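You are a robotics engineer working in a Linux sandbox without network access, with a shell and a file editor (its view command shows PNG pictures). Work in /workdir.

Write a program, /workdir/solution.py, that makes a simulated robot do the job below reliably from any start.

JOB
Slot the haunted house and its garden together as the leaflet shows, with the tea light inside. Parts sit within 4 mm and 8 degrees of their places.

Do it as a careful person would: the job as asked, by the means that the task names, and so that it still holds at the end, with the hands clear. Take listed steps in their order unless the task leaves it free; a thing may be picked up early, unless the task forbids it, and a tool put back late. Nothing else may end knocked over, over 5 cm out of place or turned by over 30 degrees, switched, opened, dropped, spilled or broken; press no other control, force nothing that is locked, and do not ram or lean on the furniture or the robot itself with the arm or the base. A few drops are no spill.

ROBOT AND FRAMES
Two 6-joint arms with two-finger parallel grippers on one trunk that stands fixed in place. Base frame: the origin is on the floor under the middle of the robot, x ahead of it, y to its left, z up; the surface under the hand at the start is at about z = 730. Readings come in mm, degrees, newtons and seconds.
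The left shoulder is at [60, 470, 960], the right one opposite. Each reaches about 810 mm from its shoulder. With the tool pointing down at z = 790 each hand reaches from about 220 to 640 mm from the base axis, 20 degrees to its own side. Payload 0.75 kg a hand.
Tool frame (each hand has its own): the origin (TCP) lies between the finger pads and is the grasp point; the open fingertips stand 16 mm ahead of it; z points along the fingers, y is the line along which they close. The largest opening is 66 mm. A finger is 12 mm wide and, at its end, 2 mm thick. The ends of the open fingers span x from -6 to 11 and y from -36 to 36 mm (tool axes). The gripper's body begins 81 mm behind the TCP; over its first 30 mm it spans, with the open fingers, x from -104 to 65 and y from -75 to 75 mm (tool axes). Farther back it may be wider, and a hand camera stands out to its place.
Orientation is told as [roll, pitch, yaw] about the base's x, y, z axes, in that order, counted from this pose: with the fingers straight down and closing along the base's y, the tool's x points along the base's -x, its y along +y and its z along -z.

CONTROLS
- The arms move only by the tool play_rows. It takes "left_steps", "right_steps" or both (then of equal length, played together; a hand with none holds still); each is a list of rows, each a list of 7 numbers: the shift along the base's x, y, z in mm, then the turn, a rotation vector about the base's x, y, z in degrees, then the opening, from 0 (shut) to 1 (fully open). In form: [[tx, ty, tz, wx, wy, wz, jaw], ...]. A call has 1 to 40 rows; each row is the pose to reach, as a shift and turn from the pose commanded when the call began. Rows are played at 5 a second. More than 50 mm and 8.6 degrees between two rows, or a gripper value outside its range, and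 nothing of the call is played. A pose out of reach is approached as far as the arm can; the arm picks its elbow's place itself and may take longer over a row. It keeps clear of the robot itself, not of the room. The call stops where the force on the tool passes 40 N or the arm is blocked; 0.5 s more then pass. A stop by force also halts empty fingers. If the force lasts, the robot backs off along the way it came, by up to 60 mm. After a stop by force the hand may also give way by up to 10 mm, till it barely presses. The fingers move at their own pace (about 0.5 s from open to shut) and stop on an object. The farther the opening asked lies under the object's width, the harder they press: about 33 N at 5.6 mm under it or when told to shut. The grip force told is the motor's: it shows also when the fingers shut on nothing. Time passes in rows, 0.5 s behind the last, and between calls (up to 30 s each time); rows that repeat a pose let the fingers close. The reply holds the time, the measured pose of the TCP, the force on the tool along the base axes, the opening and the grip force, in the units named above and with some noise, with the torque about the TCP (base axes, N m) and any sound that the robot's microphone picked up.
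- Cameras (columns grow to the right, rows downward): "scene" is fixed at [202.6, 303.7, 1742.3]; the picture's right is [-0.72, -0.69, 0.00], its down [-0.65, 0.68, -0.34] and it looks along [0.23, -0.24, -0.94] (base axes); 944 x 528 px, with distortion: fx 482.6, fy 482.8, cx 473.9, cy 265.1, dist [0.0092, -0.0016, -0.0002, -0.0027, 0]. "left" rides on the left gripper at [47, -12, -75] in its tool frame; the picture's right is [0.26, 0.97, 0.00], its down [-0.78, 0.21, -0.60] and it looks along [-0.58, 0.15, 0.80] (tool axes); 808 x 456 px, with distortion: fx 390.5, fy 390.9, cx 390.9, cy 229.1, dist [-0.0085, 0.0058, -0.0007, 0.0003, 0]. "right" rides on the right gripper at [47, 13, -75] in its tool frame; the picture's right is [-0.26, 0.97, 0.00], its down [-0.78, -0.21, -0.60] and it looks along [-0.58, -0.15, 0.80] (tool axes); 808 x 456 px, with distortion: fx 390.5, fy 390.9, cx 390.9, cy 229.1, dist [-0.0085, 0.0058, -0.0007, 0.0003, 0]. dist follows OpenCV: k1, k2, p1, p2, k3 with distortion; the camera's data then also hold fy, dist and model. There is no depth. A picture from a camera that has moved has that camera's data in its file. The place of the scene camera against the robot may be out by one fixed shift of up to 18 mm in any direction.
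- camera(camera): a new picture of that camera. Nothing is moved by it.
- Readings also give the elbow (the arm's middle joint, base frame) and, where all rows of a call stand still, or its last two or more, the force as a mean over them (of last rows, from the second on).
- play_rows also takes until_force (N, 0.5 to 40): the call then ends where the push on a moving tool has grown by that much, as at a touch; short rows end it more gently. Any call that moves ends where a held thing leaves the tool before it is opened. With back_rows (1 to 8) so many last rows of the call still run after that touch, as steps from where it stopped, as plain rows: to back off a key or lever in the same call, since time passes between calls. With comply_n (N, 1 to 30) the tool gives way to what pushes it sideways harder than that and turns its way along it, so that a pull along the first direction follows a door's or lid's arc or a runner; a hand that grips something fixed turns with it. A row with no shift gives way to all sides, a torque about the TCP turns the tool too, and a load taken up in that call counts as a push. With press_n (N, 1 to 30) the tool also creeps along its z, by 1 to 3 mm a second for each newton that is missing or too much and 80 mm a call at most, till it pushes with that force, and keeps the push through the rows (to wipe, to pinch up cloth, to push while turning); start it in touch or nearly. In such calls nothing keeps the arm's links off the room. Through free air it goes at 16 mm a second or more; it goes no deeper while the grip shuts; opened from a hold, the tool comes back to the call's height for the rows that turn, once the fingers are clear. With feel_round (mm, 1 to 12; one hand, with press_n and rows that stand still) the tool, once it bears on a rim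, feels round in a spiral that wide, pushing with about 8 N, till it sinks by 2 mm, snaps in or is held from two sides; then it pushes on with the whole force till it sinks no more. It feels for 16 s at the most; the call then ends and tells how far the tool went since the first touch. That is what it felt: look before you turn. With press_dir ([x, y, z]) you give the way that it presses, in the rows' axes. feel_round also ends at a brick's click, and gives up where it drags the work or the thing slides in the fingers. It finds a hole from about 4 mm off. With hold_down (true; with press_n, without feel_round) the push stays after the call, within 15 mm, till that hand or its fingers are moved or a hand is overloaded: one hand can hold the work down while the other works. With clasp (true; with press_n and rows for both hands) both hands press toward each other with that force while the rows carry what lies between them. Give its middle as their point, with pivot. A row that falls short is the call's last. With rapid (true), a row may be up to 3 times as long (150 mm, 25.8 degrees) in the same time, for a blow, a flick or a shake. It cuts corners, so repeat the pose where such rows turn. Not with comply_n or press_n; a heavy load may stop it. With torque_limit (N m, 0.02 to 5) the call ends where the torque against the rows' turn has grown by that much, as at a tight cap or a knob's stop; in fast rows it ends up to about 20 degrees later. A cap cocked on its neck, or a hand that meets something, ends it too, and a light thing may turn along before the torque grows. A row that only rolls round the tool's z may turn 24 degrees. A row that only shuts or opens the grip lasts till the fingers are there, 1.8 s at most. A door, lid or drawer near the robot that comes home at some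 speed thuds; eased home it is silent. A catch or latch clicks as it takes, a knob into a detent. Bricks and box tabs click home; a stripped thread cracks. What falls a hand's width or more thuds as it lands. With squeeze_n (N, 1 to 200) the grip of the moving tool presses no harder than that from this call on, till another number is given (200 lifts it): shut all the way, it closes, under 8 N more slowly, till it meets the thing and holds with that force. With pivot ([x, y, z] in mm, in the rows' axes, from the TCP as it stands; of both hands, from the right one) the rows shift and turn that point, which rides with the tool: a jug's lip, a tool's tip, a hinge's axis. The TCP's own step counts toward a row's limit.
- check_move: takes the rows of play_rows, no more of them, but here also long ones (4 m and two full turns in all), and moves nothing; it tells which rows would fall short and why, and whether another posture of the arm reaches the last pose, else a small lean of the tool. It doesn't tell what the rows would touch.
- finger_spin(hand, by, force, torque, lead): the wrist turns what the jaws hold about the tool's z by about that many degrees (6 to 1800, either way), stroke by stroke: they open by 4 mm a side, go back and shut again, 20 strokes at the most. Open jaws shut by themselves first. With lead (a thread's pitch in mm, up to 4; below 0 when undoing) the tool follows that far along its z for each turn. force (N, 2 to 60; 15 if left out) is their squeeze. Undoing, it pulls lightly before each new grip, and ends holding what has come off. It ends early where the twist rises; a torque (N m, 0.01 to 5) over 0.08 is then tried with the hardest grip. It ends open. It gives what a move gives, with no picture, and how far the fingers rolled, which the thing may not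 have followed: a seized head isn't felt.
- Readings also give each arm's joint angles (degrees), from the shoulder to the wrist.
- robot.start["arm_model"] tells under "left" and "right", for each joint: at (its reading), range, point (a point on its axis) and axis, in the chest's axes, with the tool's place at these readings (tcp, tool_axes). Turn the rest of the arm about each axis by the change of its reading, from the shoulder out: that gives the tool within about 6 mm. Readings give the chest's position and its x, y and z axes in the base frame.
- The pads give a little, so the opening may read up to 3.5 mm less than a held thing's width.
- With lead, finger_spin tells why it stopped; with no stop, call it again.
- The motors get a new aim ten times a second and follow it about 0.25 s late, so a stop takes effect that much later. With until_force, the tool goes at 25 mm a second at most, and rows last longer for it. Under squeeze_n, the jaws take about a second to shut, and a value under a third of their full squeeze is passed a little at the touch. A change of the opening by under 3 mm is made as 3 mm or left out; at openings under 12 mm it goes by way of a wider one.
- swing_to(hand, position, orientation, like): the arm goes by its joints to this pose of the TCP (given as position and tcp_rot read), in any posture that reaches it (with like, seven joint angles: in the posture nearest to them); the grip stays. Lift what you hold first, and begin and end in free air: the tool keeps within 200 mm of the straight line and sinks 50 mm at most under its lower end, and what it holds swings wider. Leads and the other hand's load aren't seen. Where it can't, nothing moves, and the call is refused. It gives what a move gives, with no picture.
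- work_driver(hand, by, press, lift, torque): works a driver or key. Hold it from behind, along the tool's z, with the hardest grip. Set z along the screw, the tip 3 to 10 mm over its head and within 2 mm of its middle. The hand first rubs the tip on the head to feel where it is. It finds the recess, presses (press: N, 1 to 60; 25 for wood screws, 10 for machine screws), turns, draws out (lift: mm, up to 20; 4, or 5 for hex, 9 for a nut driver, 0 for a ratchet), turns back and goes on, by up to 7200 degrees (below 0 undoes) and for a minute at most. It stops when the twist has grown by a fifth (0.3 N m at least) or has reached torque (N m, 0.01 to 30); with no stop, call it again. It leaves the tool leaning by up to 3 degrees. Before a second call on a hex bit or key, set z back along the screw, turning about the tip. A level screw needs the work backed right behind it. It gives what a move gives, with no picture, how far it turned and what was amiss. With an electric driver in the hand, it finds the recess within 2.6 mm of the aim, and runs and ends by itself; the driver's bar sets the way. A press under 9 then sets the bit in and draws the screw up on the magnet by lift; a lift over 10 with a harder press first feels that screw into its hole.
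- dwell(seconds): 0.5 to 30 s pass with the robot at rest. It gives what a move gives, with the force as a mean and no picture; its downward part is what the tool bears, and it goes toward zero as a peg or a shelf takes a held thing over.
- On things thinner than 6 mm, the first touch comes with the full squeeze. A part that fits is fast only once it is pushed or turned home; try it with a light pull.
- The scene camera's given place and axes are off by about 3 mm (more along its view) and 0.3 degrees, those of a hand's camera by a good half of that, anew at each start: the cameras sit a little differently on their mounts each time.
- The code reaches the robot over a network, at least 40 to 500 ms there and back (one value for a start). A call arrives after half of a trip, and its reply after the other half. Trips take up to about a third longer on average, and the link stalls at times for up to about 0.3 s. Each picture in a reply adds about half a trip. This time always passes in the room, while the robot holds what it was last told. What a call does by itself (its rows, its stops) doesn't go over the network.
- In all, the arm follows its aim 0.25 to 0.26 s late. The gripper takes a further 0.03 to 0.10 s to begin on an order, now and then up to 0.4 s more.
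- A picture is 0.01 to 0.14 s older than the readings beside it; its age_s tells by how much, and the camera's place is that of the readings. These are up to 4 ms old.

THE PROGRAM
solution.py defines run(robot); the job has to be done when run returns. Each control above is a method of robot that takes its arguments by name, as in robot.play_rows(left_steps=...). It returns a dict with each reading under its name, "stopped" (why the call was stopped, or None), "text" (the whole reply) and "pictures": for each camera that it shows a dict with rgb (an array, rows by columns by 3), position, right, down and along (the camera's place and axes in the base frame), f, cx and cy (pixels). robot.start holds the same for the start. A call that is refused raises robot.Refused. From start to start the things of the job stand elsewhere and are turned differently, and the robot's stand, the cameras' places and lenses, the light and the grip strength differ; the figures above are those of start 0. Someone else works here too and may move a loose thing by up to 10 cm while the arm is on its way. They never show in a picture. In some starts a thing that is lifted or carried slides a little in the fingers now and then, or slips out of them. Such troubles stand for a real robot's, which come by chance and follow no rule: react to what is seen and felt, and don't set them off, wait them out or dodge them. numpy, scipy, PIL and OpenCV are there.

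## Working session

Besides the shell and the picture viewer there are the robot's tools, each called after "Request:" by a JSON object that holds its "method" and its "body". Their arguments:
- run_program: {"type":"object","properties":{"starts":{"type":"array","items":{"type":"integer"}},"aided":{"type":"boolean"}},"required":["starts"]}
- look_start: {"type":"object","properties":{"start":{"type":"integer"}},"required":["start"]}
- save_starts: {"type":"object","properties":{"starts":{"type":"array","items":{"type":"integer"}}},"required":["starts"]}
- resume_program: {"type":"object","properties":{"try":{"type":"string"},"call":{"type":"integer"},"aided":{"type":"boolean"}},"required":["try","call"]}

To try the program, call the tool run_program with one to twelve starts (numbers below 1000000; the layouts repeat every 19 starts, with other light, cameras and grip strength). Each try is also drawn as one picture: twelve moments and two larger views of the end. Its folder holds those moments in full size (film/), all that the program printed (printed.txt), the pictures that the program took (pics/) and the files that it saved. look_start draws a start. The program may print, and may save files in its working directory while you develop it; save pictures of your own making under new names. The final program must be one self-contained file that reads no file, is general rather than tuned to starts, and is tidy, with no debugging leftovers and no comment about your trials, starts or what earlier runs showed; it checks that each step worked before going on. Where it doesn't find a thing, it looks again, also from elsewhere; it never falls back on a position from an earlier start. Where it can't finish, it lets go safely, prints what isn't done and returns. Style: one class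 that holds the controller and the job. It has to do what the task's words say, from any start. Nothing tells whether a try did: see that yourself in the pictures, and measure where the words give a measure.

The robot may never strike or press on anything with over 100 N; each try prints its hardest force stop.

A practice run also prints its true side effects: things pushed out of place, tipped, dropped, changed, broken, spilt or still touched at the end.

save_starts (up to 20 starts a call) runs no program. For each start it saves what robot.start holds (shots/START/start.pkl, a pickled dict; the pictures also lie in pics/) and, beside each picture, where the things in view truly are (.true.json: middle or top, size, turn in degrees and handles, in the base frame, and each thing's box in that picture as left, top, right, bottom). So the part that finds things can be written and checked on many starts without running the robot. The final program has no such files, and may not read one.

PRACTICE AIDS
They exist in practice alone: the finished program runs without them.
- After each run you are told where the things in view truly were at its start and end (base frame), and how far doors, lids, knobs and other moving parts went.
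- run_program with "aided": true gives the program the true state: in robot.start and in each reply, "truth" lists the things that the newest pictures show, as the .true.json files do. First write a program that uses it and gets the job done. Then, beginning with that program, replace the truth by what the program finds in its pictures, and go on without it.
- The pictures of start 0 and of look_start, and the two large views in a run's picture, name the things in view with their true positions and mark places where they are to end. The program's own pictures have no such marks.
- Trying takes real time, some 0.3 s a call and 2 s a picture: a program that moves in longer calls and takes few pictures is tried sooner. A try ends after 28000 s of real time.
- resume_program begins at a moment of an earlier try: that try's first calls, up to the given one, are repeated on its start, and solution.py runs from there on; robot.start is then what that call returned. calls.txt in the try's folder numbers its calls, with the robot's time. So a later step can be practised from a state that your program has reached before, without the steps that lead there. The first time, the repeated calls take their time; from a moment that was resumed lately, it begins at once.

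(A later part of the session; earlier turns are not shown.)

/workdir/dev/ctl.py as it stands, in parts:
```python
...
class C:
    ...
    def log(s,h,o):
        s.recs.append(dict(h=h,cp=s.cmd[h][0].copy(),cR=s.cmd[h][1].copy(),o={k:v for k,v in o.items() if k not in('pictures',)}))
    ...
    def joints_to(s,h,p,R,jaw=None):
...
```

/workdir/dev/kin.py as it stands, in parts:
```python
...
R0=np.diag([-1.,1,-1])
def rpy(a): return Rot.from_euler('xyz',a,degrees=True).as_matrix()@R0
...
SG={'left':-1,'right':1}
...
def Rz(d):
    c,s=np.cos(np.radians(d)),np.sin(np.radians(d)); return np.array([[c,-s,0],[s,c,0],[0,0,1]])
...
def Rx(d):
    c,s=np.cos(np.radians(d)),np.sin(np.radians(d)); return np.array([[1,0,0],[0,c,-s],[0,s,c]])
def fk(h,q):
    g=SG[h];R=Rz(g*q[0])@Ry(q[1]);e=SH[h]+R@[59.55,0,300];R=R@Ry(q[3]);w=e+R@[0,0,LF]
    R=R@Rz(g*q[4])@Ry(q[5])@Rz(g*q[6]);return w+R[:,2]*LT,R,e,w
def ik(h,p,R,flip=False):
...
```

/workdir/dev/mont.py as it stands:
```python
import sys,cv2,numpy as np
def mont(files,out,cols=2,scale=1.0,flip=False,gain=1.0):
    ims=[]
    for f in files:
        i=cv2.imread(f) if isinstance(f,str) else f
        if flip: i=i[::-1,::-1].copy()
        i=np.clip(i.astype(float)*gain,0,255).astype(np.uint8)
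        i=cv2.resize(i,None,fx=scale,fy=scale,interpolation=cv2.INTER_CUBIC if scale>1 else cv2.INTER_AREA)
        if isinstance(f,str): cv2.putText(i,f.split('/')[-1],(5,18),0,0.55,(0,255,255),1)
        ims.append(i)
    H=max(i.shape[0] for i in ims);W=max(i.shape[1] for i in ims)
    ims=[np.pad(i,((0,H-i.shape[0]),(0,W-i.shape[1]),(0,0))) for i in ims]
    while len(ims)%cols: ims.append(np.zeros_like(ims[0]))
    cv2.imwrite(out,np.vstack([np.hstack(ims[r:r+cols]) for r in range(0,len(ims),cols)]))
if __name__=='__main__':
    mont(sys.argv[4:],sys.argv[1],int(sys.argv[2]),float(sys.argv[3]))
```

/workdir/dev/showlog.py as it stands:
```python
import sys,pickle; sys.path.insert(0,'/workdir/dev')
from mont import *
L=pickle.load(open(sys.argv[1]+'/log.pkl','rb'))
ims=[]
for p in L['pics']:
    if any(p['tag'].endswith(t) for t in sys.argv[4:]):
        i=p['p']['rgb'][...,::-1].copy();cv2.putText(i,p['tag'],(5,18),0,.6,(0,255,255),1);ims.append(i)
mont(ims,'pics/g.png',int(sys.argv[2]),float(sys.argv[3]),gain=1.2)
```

View /workdir/runs/013_start3/film.png

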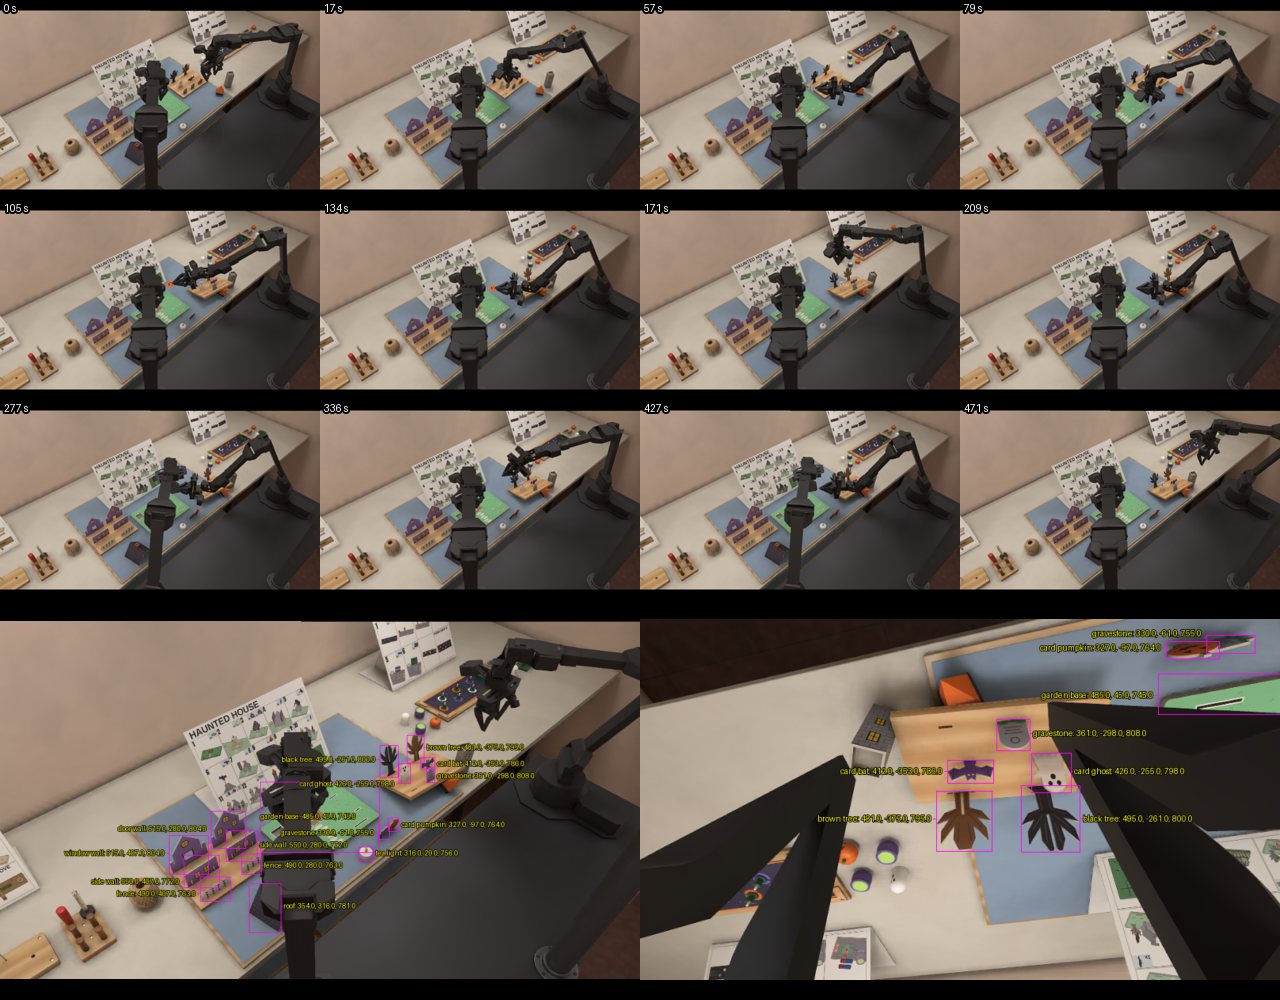

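```bash
cd /workdir && python3 dev/showlog.py runs/013_start3 4 0.6 _open _shut _up _a
```

```text
(no output)
```

View /workdir/pics/g.png

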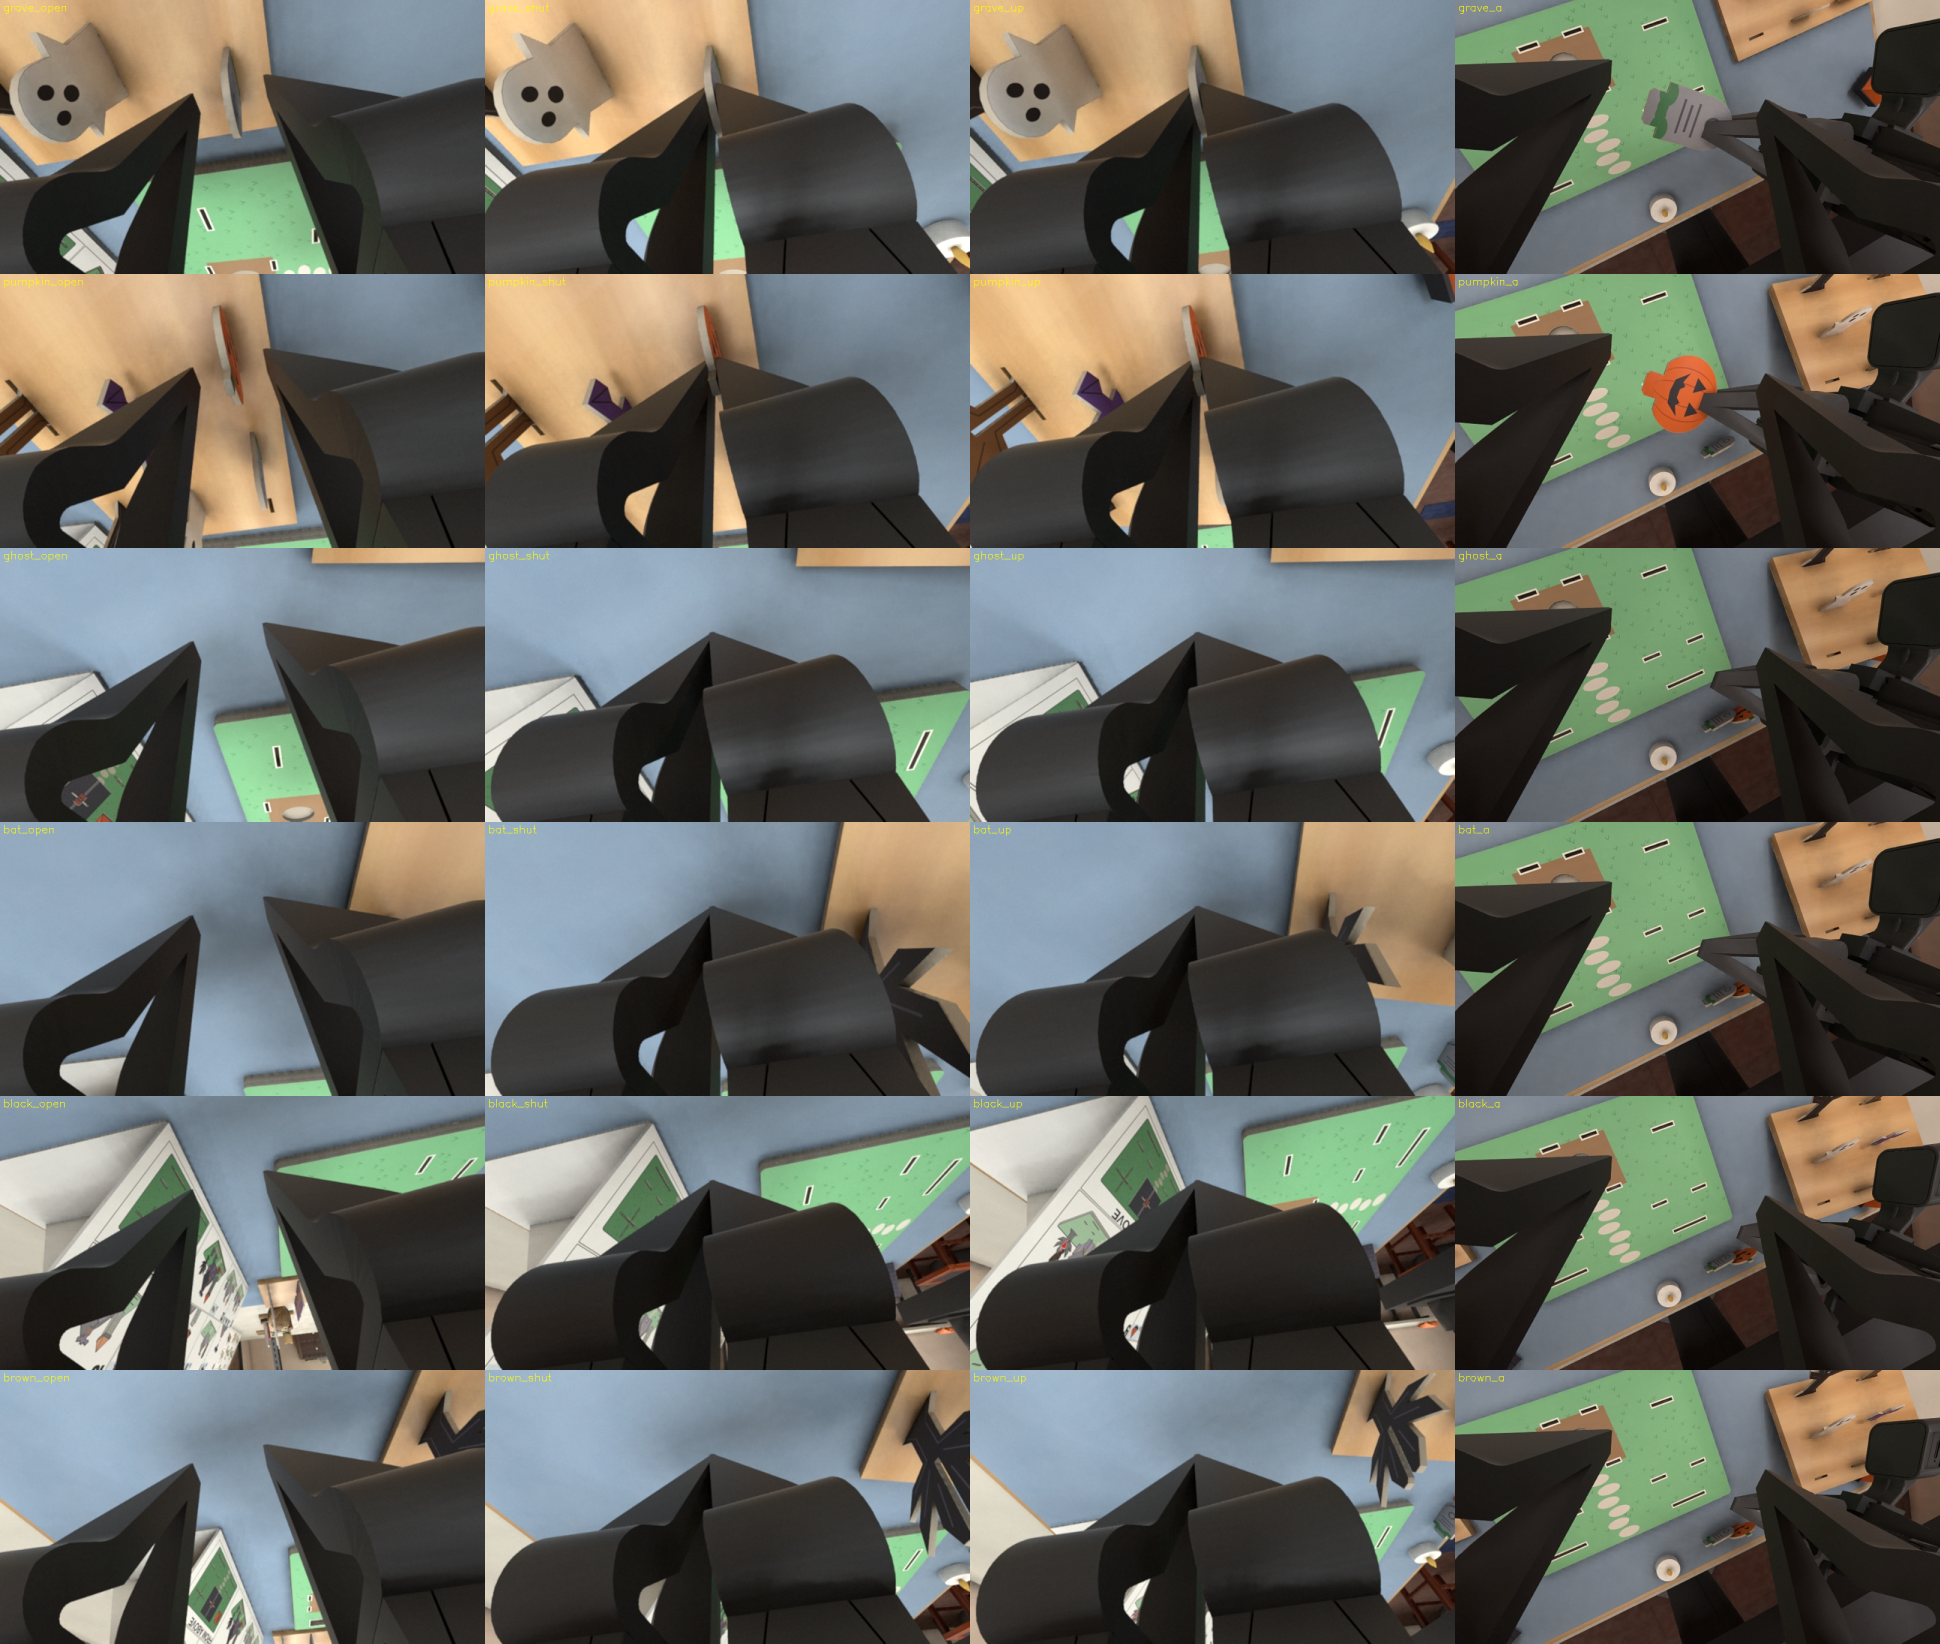

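```bash
cd /workdir
cat start0/pics/000_left.json; cat > solution.py <<'E'
import sys; sys.path.insert(0,'/workdir/dev')
from ctl import *
import pickle
def run(robot):
  c=C(robot);out=[]
  try:
    for h in c.cmd: c.cmd[h][1]=R0
    c.joints_to('left',np.array([470,110,860.]),Rx(-20)@Rz(-90)@R0)
    c.joints_to('right',np.array([480,-300,880.]),Rz(90)@R0)
    q={h:ik(h,*c.cmd[h]) for h in c.cmd}
    def step(d,hold=0):
        k={}
        for h in q:
            q[h]=q[h]+d*np.array([1,1,0,1,1,1,1]);a,b,_,_=fk(h,q[h]);p0,Rc=c.cmd[h]
            k[h+'_steps']=[[float(v) for v in(*(a-p0),*Rot.from_matrix(b@Rc.T).as_rotvec(degrees=True),1)]]*(1+hold);c.cmd[h]=[a,b]
        o=robot.play_rows(**k);out.append(({h:q[h].copy() for h in q},{k:v for k,v in o.items() if k!='pictures'}))
    sg=np.array([1,-1,0,1,1,-1,1])
    for i in range(24): step(.12*sg)
    for i in range(4): step(0*sg,8)
    for i in range(30): step(-.12*sg)
    for i in range(4): step(0*sg,8)
    for i in range(30): step(.12*sg)
    for d in(-1,-1,0,0,1,1,1,0,0,-1,-1,-1,0,0,.5,.5,.5,.5,.5,0,0): step(d*1.2*sg)
  finally: pickle.dump(out,open('log.pkl','wb'))
E
```

```text
{"position": [215.8, 108.3, 1154.7], "right": [-0.2542, 0.9671, 0.0114], "down": [0.7804, 0.1982, 0.593], "along": [0.5712, 0.1597, -0.8051], "f": 390.5, "cx": 390.9, "cy": 229.1, "fy": 390.9, "dist": [-0.0085, 0.0058, -0.0007, 0.0003, 0], "model": "radial", "age_s": 0.122}
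```

Request:
{"method": "run_program", "body": {"starts": [3,25]}}

```text
start 3: the program ran to its end; ended at 112 s after 115 calls; force stops 0; side effects: none; picture: runs/014_start3/film.png
truly, at the start (base frame, mm): garden base middle [485.0, 45.0, 745.0], turned -90.0 degrees; door wall middle [615.0, 280.0, 804.0], turned -90.0 degrees; window wall middle [615.0, 407.0, 804.0], turned -90.0 degrees; side wall middle [550.0, 280.0, 772.0], turned -90.0 degrees; side wall middle [550.0, 407.0, 772.0], turned -90.0 degrees; black tree middle [615.0, -190.0, 797.0], turned -90.0 degrees; brown tree middle [616.0, -305.0, 792.0], turned -90.0 degrees; card ghost middle [550.0, -190.0, 775.0], turned -90.0 degrees; card pumpkin middle [490.0, -315.0, 767.0], turned -90.0 degrees; gravestone middle [490.0, -170.0, 768.0], turned -90.0 degrees; gravestone middle [490.0, -240.0, 768.0], turned -90.0 degrees; fence middle [490.0, 280.0, 763.0], turned -90.0 degrees; fence middle [490.0, 407.0, 763.0], turned -90.0 degrees; card bat middle [550.0, -290.0, 763.0], turned -90.0 degrees; tea light middle [316.0, 29.0, 756.0], turned -157.0 degrees; roof middle [354.0, 316.0, 781.0], turned 103.0 degrees
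truly, at the end (base frame, mm): garden base middle [485.0, 45.0, 745.0], turned -90.0 degrees; door wall middle [615.0, 280.0, 804.0], turned -90.0 degrees; window wall middle [615.0, 407.0, 804.0], turned -90.0 degrees; side wall middle [550.0, 280.0, 772.0], turned -90.0 degrees; side wall middle [550.0, 407.0, 772.0], turned -90.0 degrees; black tree middle [615.0, -190.0, 797.0], turned -90.0 degrees; brown tree middle [616.0, -305.0, 792.0], turned -90.0 degrees; card ghost middle [550.0, -190.0, 775.0], turned -90.0 degrees; card pumpkin middle [490.0, -315.0, 767.0], turned -90.0 degrees; gravestone middle [490.0, -170.0, 768.0], turned -90.0 degrees; gravestone middle [490.0, -240.0, 768.0], turned -90.0 degrees; fence middle [490.0, 280.0, 763.0], turned -90.0 degrees; fence middle [490.0, 407.0, 763.0], turned -90.0 degrees; card bat middle [550.0, -290.0, 763.0], turned -90.0 degrees; tea light middle [316.0, 29.0, 756.0], turned -157.0 degrees; roof middle [354.0, 316.0, 781.0], turned 103.0 degrees
jt left [ 35.4  36.7   0.   76.3  19.5  56.7 -63.9] [35.4, 36.7, 0.0, 76.3, 19.3, 58.2, -63.8] None []
jt right [ 22.   25.1   0.   89.9   0.   65.  -68. ] [22.1, 24.9, 0.0, 89.2, 0.2, 66.4, -68.2] None []

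start 25: the program ran to its end; ended at 116 s after 115 calls; force stops 0; side effects: none; picture: runs/014_start25/film.png
truly, at the start (base frame, mm): garden base middle [468.0, -105.0, 745.0], turned -89.0 degrees; door wall middle [595.0, 131.0, 804.0], turned -89.0 degrees; window wall middle [593.0, 258.0, 804.0], turned -89.0 degrees; side wall middle [530.0, 131.0, 772.0], turned -89.0 degrees; side wall middle [528.0, 258.0, 772.0], turned -89.0 degrees; black tree middle [601.0, -339.0, 797.0], turned -89.0 degrees; brown tree middle [603.0, -454.0, 792.0], turned -89.0 degrees; card ghost middle [536.0, -339.0, 775.0], turned -89.0 degrees; card pumpkin middle [477.0, -465.0, 767.0], turned -89.0 degrees; gravestone middle [475.0, -320.0, 768.0], turned -89.0 degrees; gravestone middle [476.0, -390.0, 768.0], turned -89.0 degrees; fence middle [470.0, 130.0, 763.0], turned -89.0 degrees; fence middle [468.0, 257.0, 763.0], turned -89.0 degrees; card bat middle [537.0, -439.0, 763.0], turned -89.0 degrees; tea light middle [417.0, -315.0, 756.0], turned -104.0 degrees; roof middle [345.0, 187.0, 781.0], turned 39.0 degrees
truly, at the end (base frame, mm): garden base middle [468.0, -105.0, 745.0], turned -89.0 degrees; door wall middle [595.0, 131.0, 804.0], turned -89.0 degrees; window wall middle [593.0, 258.0, 804.0], turned -89.0 degrees; side wall middle [530.0, 131.0, 772.0], turned -89.0 degrees; side wall middle [528.0, 258.0, 772.0], turned -89.0 degrees; black tree middle [601.0, -339.0, 797.0], turned -89.0 degrees; brown tree middle [603.0, -454.0, 792.0], turned -89.0 degrees; card ghost middle [536.0, -339.0, 775.0], turned -89.0 degrees; card pumpkin middle [477.0, -465.0, 767.0], turned -89.0 degrees; gravestone middle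 [475.0, -320.0, 768.0], turned -89.0 degrees; gravestone middle [476.0, -390.0, 768.0], turned -89.0 degrees; fence middle [470.0, 130.0, 763.0], turned -89.0 degrees; fence middle [468.0, 257.0, 763.0], turned -89.0 degrees; card bat middle [537.0, -439.0, 763.0], turned -89.0 degrees; tea light middle [417.0, -315.0, 756.0], turned -104.0 degrees; roof middle [345.0, 187.0, 781.0], turned 39.0 degrees
jt left [ 35.4  36.7   0.   76.3  19.5  56.7 -63.9] [35.2, 36.0, 0.0, 76.4, 19.4, 58.1, -64.1] None []
jt right [ 22.   25.1   0.   89.9   0.   65.  -68. ] [21.8, 24.8, 0.0, 89.7, 0.2, 65.9, -68.3] None []
```

```bash
cd /workdir && python3 -c "import matplotlib; print(matplotlib.__version__)"; cat > dev/plot.py <<'E'
import cv2,numpy as np
COL=[(200,0,0),(0,0,220),(0,140,0),(160,0,160),(0,150,200),(100,100,100)]
def plot(series,title='',W=480,H=220,dots=True):
    im=np.full((H,W,3),255,np.uint8);S=[(np.arange(len(s)),np.asarray(s,float)) if np.ndim(s)==1 else (np.asarray(s[0],float),np.asarray(s[1],float)) for s in series]
    x0,x1=min(np.nanmin(a) for a,b in S),max(np.nanmax(a) for a,b in S);y0,y1=min(np.nanmin(b) for a,b in S),max(np.nanmax(b) for a,b in S)+1e-9
    st=10**np.floor(np.log10((y1-y0)/2));st*=(1 if (y1-y0)/st<8 else 2)
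    fy=lambda y:int(H-12-(y-y0)/(y1-y0)*(H-30));fx=lambda x:int(40+(x-x0)/(x1-x0+1e-9)*(W-46))
    for y in np.arange(np.ceil(y0/st)*st,y1,st): cv2.line(im,(40,fy(y)),(W,fy(y)),(215,215,215));cv2.putText(im,f'{y:.3g}',(0,fy(y)+3),0,.35,(0,0,0))
    for k,(a,b) in enumerate(S):
        P=[(fx(x),fy(y)) for x,y in zip(a,b) if np.isfinite(y)]
        if dots!='only': cv2.polylines(im,[np.array(P)],False,COL[k%6],1,cv2.LINE_AA)
        if dots: [cv2.circle(im,p,1,COL[k%6],-1) for p in P]
    cv2.putText(im,f'{title}  x {x0:.4g}..{x1:.4g}',(45,12),0,.42,(0,0,0));return im
E
cat > /tmp/a.py <<'E'
import sys,pickle; sys.path.insert(0,'/workdir/dev')
from ctl import *;from plot import *;from mont import mont
ims=[]
for j in(0,1,3,4,5,6):
  for s,h in((3,'left'),(3,'right'),(25,'left'),(25,'right')):
    L=pickle.load(open(f'runs/014_start{s}/log.pkl','rb'))
    qc=np.array([a[h] for a,o in L]);qm=np.array([ik(h,o[h+'_position'],rpy(o[h+'_tcp_rot'])) for a,o in L])
    ims.append(plot([(qm-qc)[:,j]],f'{s} {h} q{j+1} lag'))
mont(ims,'pics/g.png',4)
E
python3 /tmp/a.py
```

```text
Traceback (most recent call last):
  File "<string>", line 1, in <module>
    import matplotlib; print(matplotlib.__version__)
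    ^^^^^^^^^^^^^^^^^
ModuleNotFoundError: No module named 'matplotlib'
```

View /workdir/pics/g.png

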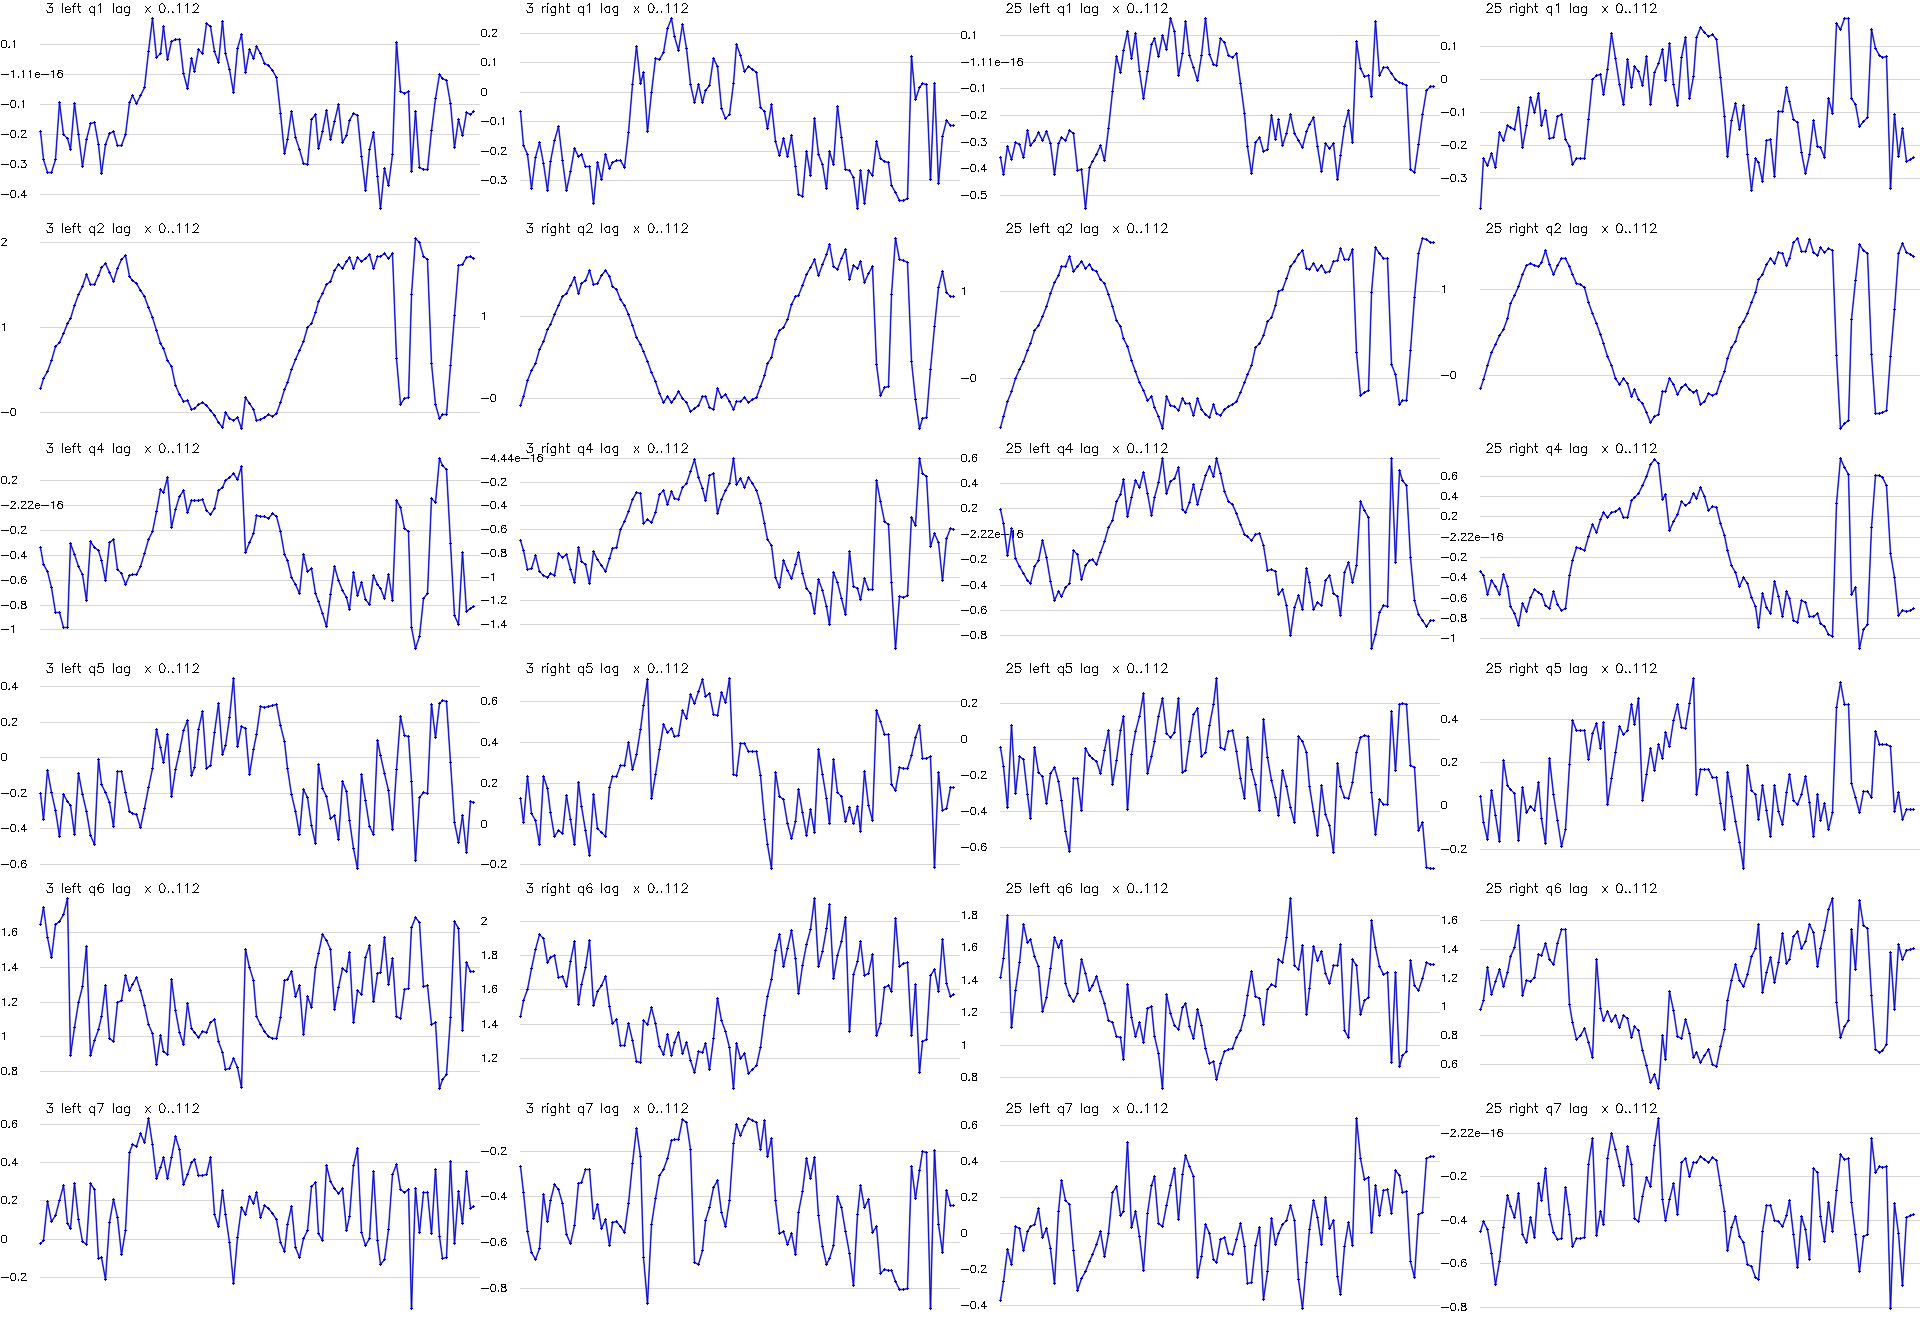

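```bash
cd /workdir && cat > /tmp/a.py <<'E'
import sys,pickle; sys.path.insert(0,'/workdir/dev')
from ctl import *;from plot import *;from mont import mont
ims=[]
for s,h in((3,'left'),(25,'right')):
  L=pickle.load(open(f'runs/014_start{s}/log.pkl','rb'))[:92]
  qc=np.array([a[h] for a,o in L]);qm=np.array([ik(h,o[h+'_position'],rpy(o[h+'_tcp_rot'])) for a,o in L]);qr=np.array([o[h+'_joint angles'] for a,o in L])
  for j in(0,1,3,4,5,6):
    ims.append(plot([qm[:,j],qc[:,j],qr[:,j]],f'{s} {h} q{j+1}',W=640,H=330))
  if s==3:
    for i in list(range(20,31))+list(range(55,66)): print(i,L[i][1][h+'_position'],L[i][1][h+'_tcp_rot'],qr[i],L[i][1][h+'_force'],L[i][1]['clock'])
mont(ims,'pics/g.png',3)
E
python3 /tmp/a.py
```

```text
20 [448.8, 91.8, 859.7] [-2.3, -21.6, -87.6] [ 37.7  35.9   0.   78.3  21.9  55.3 -61.3] [3.5, -2.7, -1.1] 27.0
21 [447.9, 90.8, 859.6] [-2.3, -21.7, -87.7] [ 37.8  35.9   0.   78.4  22.   55.3 -61.3] [5.7, -4.2, -1.5] 27.8
22 [446.7, 89.8, 860.0] [-2.4, -21.7, -87.6] [ 38.   35.8   0.   78.4  22.   55.3 -61.1] [3.4, -1.8, -3.2] 28.6
23 [445.5, 88.2, 862.5] [-2.3, -21.9, -87.3] [ 38.2  35.4   0.   78.6  22.   55.1 -60.5] [4.8, -3.9, -0.7] 29.3
24 [445.3, 88.1, 862.9] [-2.3, -21.9, -87.3] [ 38.2  35.4   0.   78.6  22.   55.1 -60.5] [4.4, -2.6, -1.4] 31.7
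25 [445.4, 88.3, 863.2] [-2.3, -21.9, -87.3] [ 38.2  35.3   0.   78.7  22.   55.1 -60.5] [3.1, -3.4, -2.1] 34.1
26 [445.4, 88.3, 863.6] [-2.2, -21.9, -87.3] [ 38.2  35.2   0.   78.7  22.   55.  -60.5] [2.1, -3.2, -1.2] 36.4
27 [445.0, 88.0, 863.9] [-2.2, -22.0, -87.3] [ 38.3  35.2   0.   78.8  22.   55.  -60.5] [2.8, -2.7, -0.7] 38.8
28 [445.0, 88.0, 864.0] [-2.2, -22.0, -87.3] [ 38.3  35.2   0.   78.8  22.   55.  -60.5] [1.3, -0.2, -0.7] 39.6
29 [445.1, 88.0, 864.2] [-2.1, -22.0, -87.6] [ 38.2  35.2   0.   78.7  22.   55.  -60.7] [0.0, -0.2, -0.9] 40.4
30 [446.7, 89.5, 864.4] [-2.0, -22.1, -87.6] [ 38.   35.2   0.   78.7  22.   55.  -61. ] [1.8, -2.0, -0.8] 41.1
55 [469.9, 115.1, 857.8] [-1.1, -19.0, -90.2] [ 35.   37.2   0.   75.6  19.   58.5 -64.1] [-1.8, 1.3, 1.6] 60.9
56 [470.6, 115.7, 857.7] [-1.0, -19.0, -90.2] [ 34.9  37.2   0.   75.6  19.   58.5 -64.3] [-3.1, 1.5, 0.9] 61.7
57 [471.6, 116.5, 857.2] [-1.0, -19.0, -90.3] [ 34.8  37.3   0.   75.6  19.   58.5 -64.5] [-3.1, 1.7, 0.6] 62.5
58 [471.9, 116.7, 857.0] [-1.0, -19.0, -90.2] [ 34.7  37.3   0.   75.5  19.   58.5 -64.5] [-3.6, 0.6, 0.8] 64.8
59 [472.0, 116.7, 856.7] [-1.0, -19.0, -90.2] [ 34.7  37.4   0.   75.5  19.   58.5 -64.5] [-2.3, 1.0, 0.9] 67.3
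60 [472.0, 116.9, 856.7] [-1.0, -19.0, -90.2] [ 34.7  37.4   0.   75.5  19.   58.5 -64.5] [-1.5, 1.5, 1.1] 69.7
61 [472.2, 117.0, 856.5] [-1.0, -19.0, -90.2] [ 34.7  37.4   0.   75.4  19.   58.5 -64.5] [-2.0, 1.1, 0.6] 72.0
62 [472.2, 117.0, 856.5] [-1.0, -19.0, -90.2] [ 34.7  37.4   0.   75.4  19.   58.5 -64.5] [-1.8, 2.1, 0.0] 72.8
63 [472.2, 117.0, 856.5] [-1.1, -19.0, -90.1] [ 34.7  37.4   0.   75.4  19.   58.5 -64.4] [-2.6, 1.5, 0.9] 73.6
64 [471.3, 115.9, 856.5] [-1.1, -19.0, -90.0] [ 34.9  37.4   0.   75.4  19.   58.5 -64.2] [-0.3, 0.5, 0.7] 74.3
65 [470.3, 114.3, 856.3] [-1.1, -19.0, -90.0] [ 35.1  37.5   0.   75.4  19.   58.4 -64. ] [2.0, -0.2, 1.3] 75.1
```

View /workdir/pics/g.png

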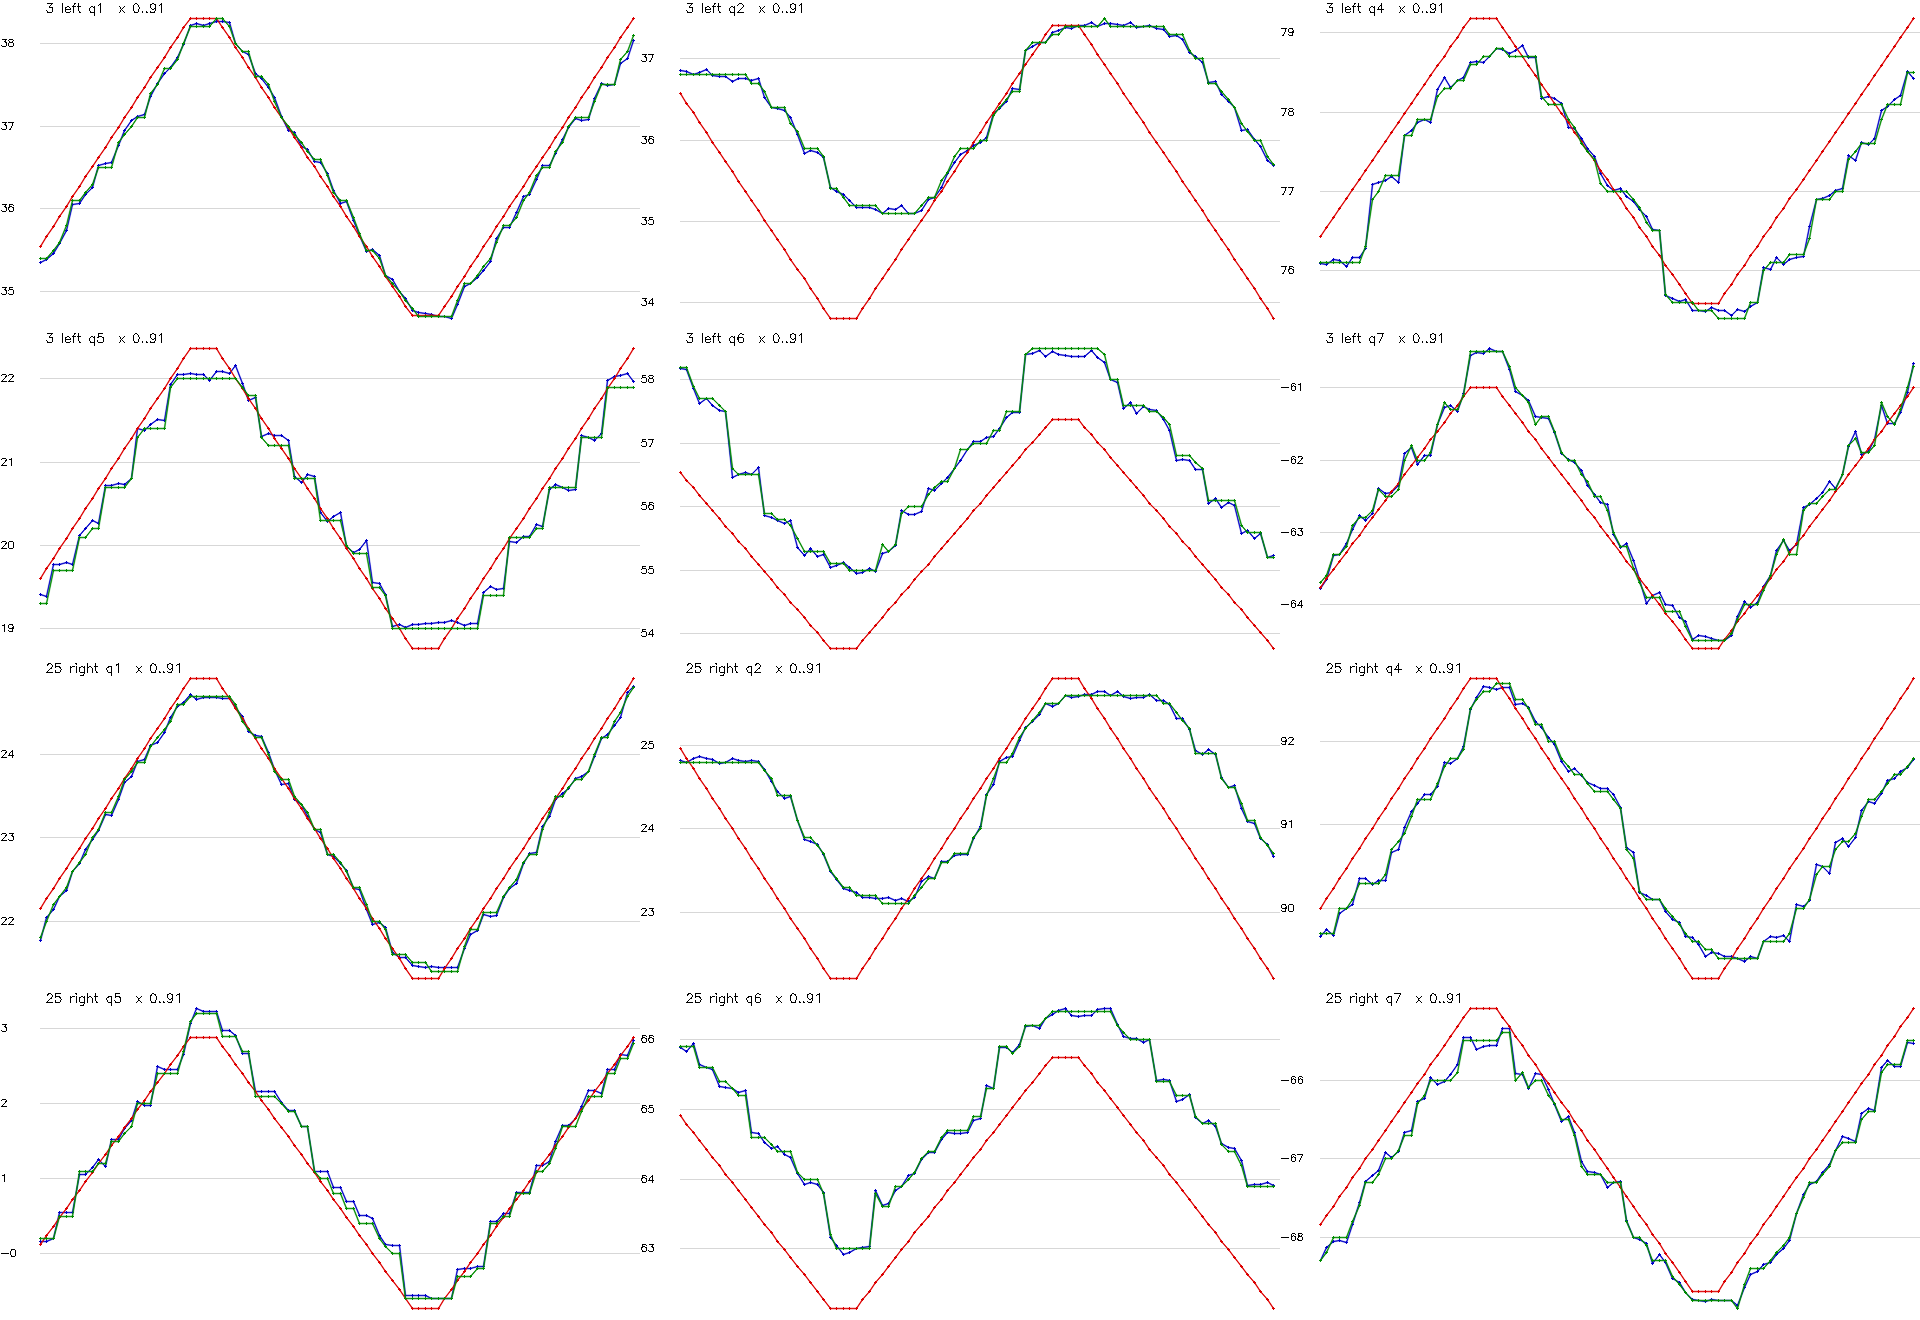

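```bash
cd /workdir && cat > /tmp/a.py <<'E'
import sys,pickle; sys.path.insert(0,'/workdir/dev')
from ctl import *;from plot import *;from mont import mont
ims=[]
for s,h in((3,'left'),(3,'right'),(25,'left'),(25,'right')):
  L=pickle.load(open(f'runs/014_start{s}/log.pkl','rb'))[:92]
  F=[fk(h,a[h]) for a,o in L];A=Rz(SG[h]*L[10][0][h][0])
  e=np.array([(o[h+'_position']-f[0])@A for f,(a,o) in zip(F,L)]);r=np.array([Rot.from_matrix(rpy(o[h+'_tcp_rot'])@f[1].T).as_rotvec(degrees=True)@A for f,(a,o) in zip(F,L)])
  P=np.array([(np.array(o[h+'_position'])-F[0][0])@A for a,o in L])
  ims+=[plot(list(e.T),f'{s} {h} pos err radial(blue) tang(red) z(green)',W=640,H=330),plot(list(r.T),'rot err',W=640,H=330),plot(list(np.diff(P,axis=0).T),'pos step',W=640,H=330)]
mont(ims,'pics/g.png',3)
E
python3 /tmp/a.py
```

```text
(no output)
```

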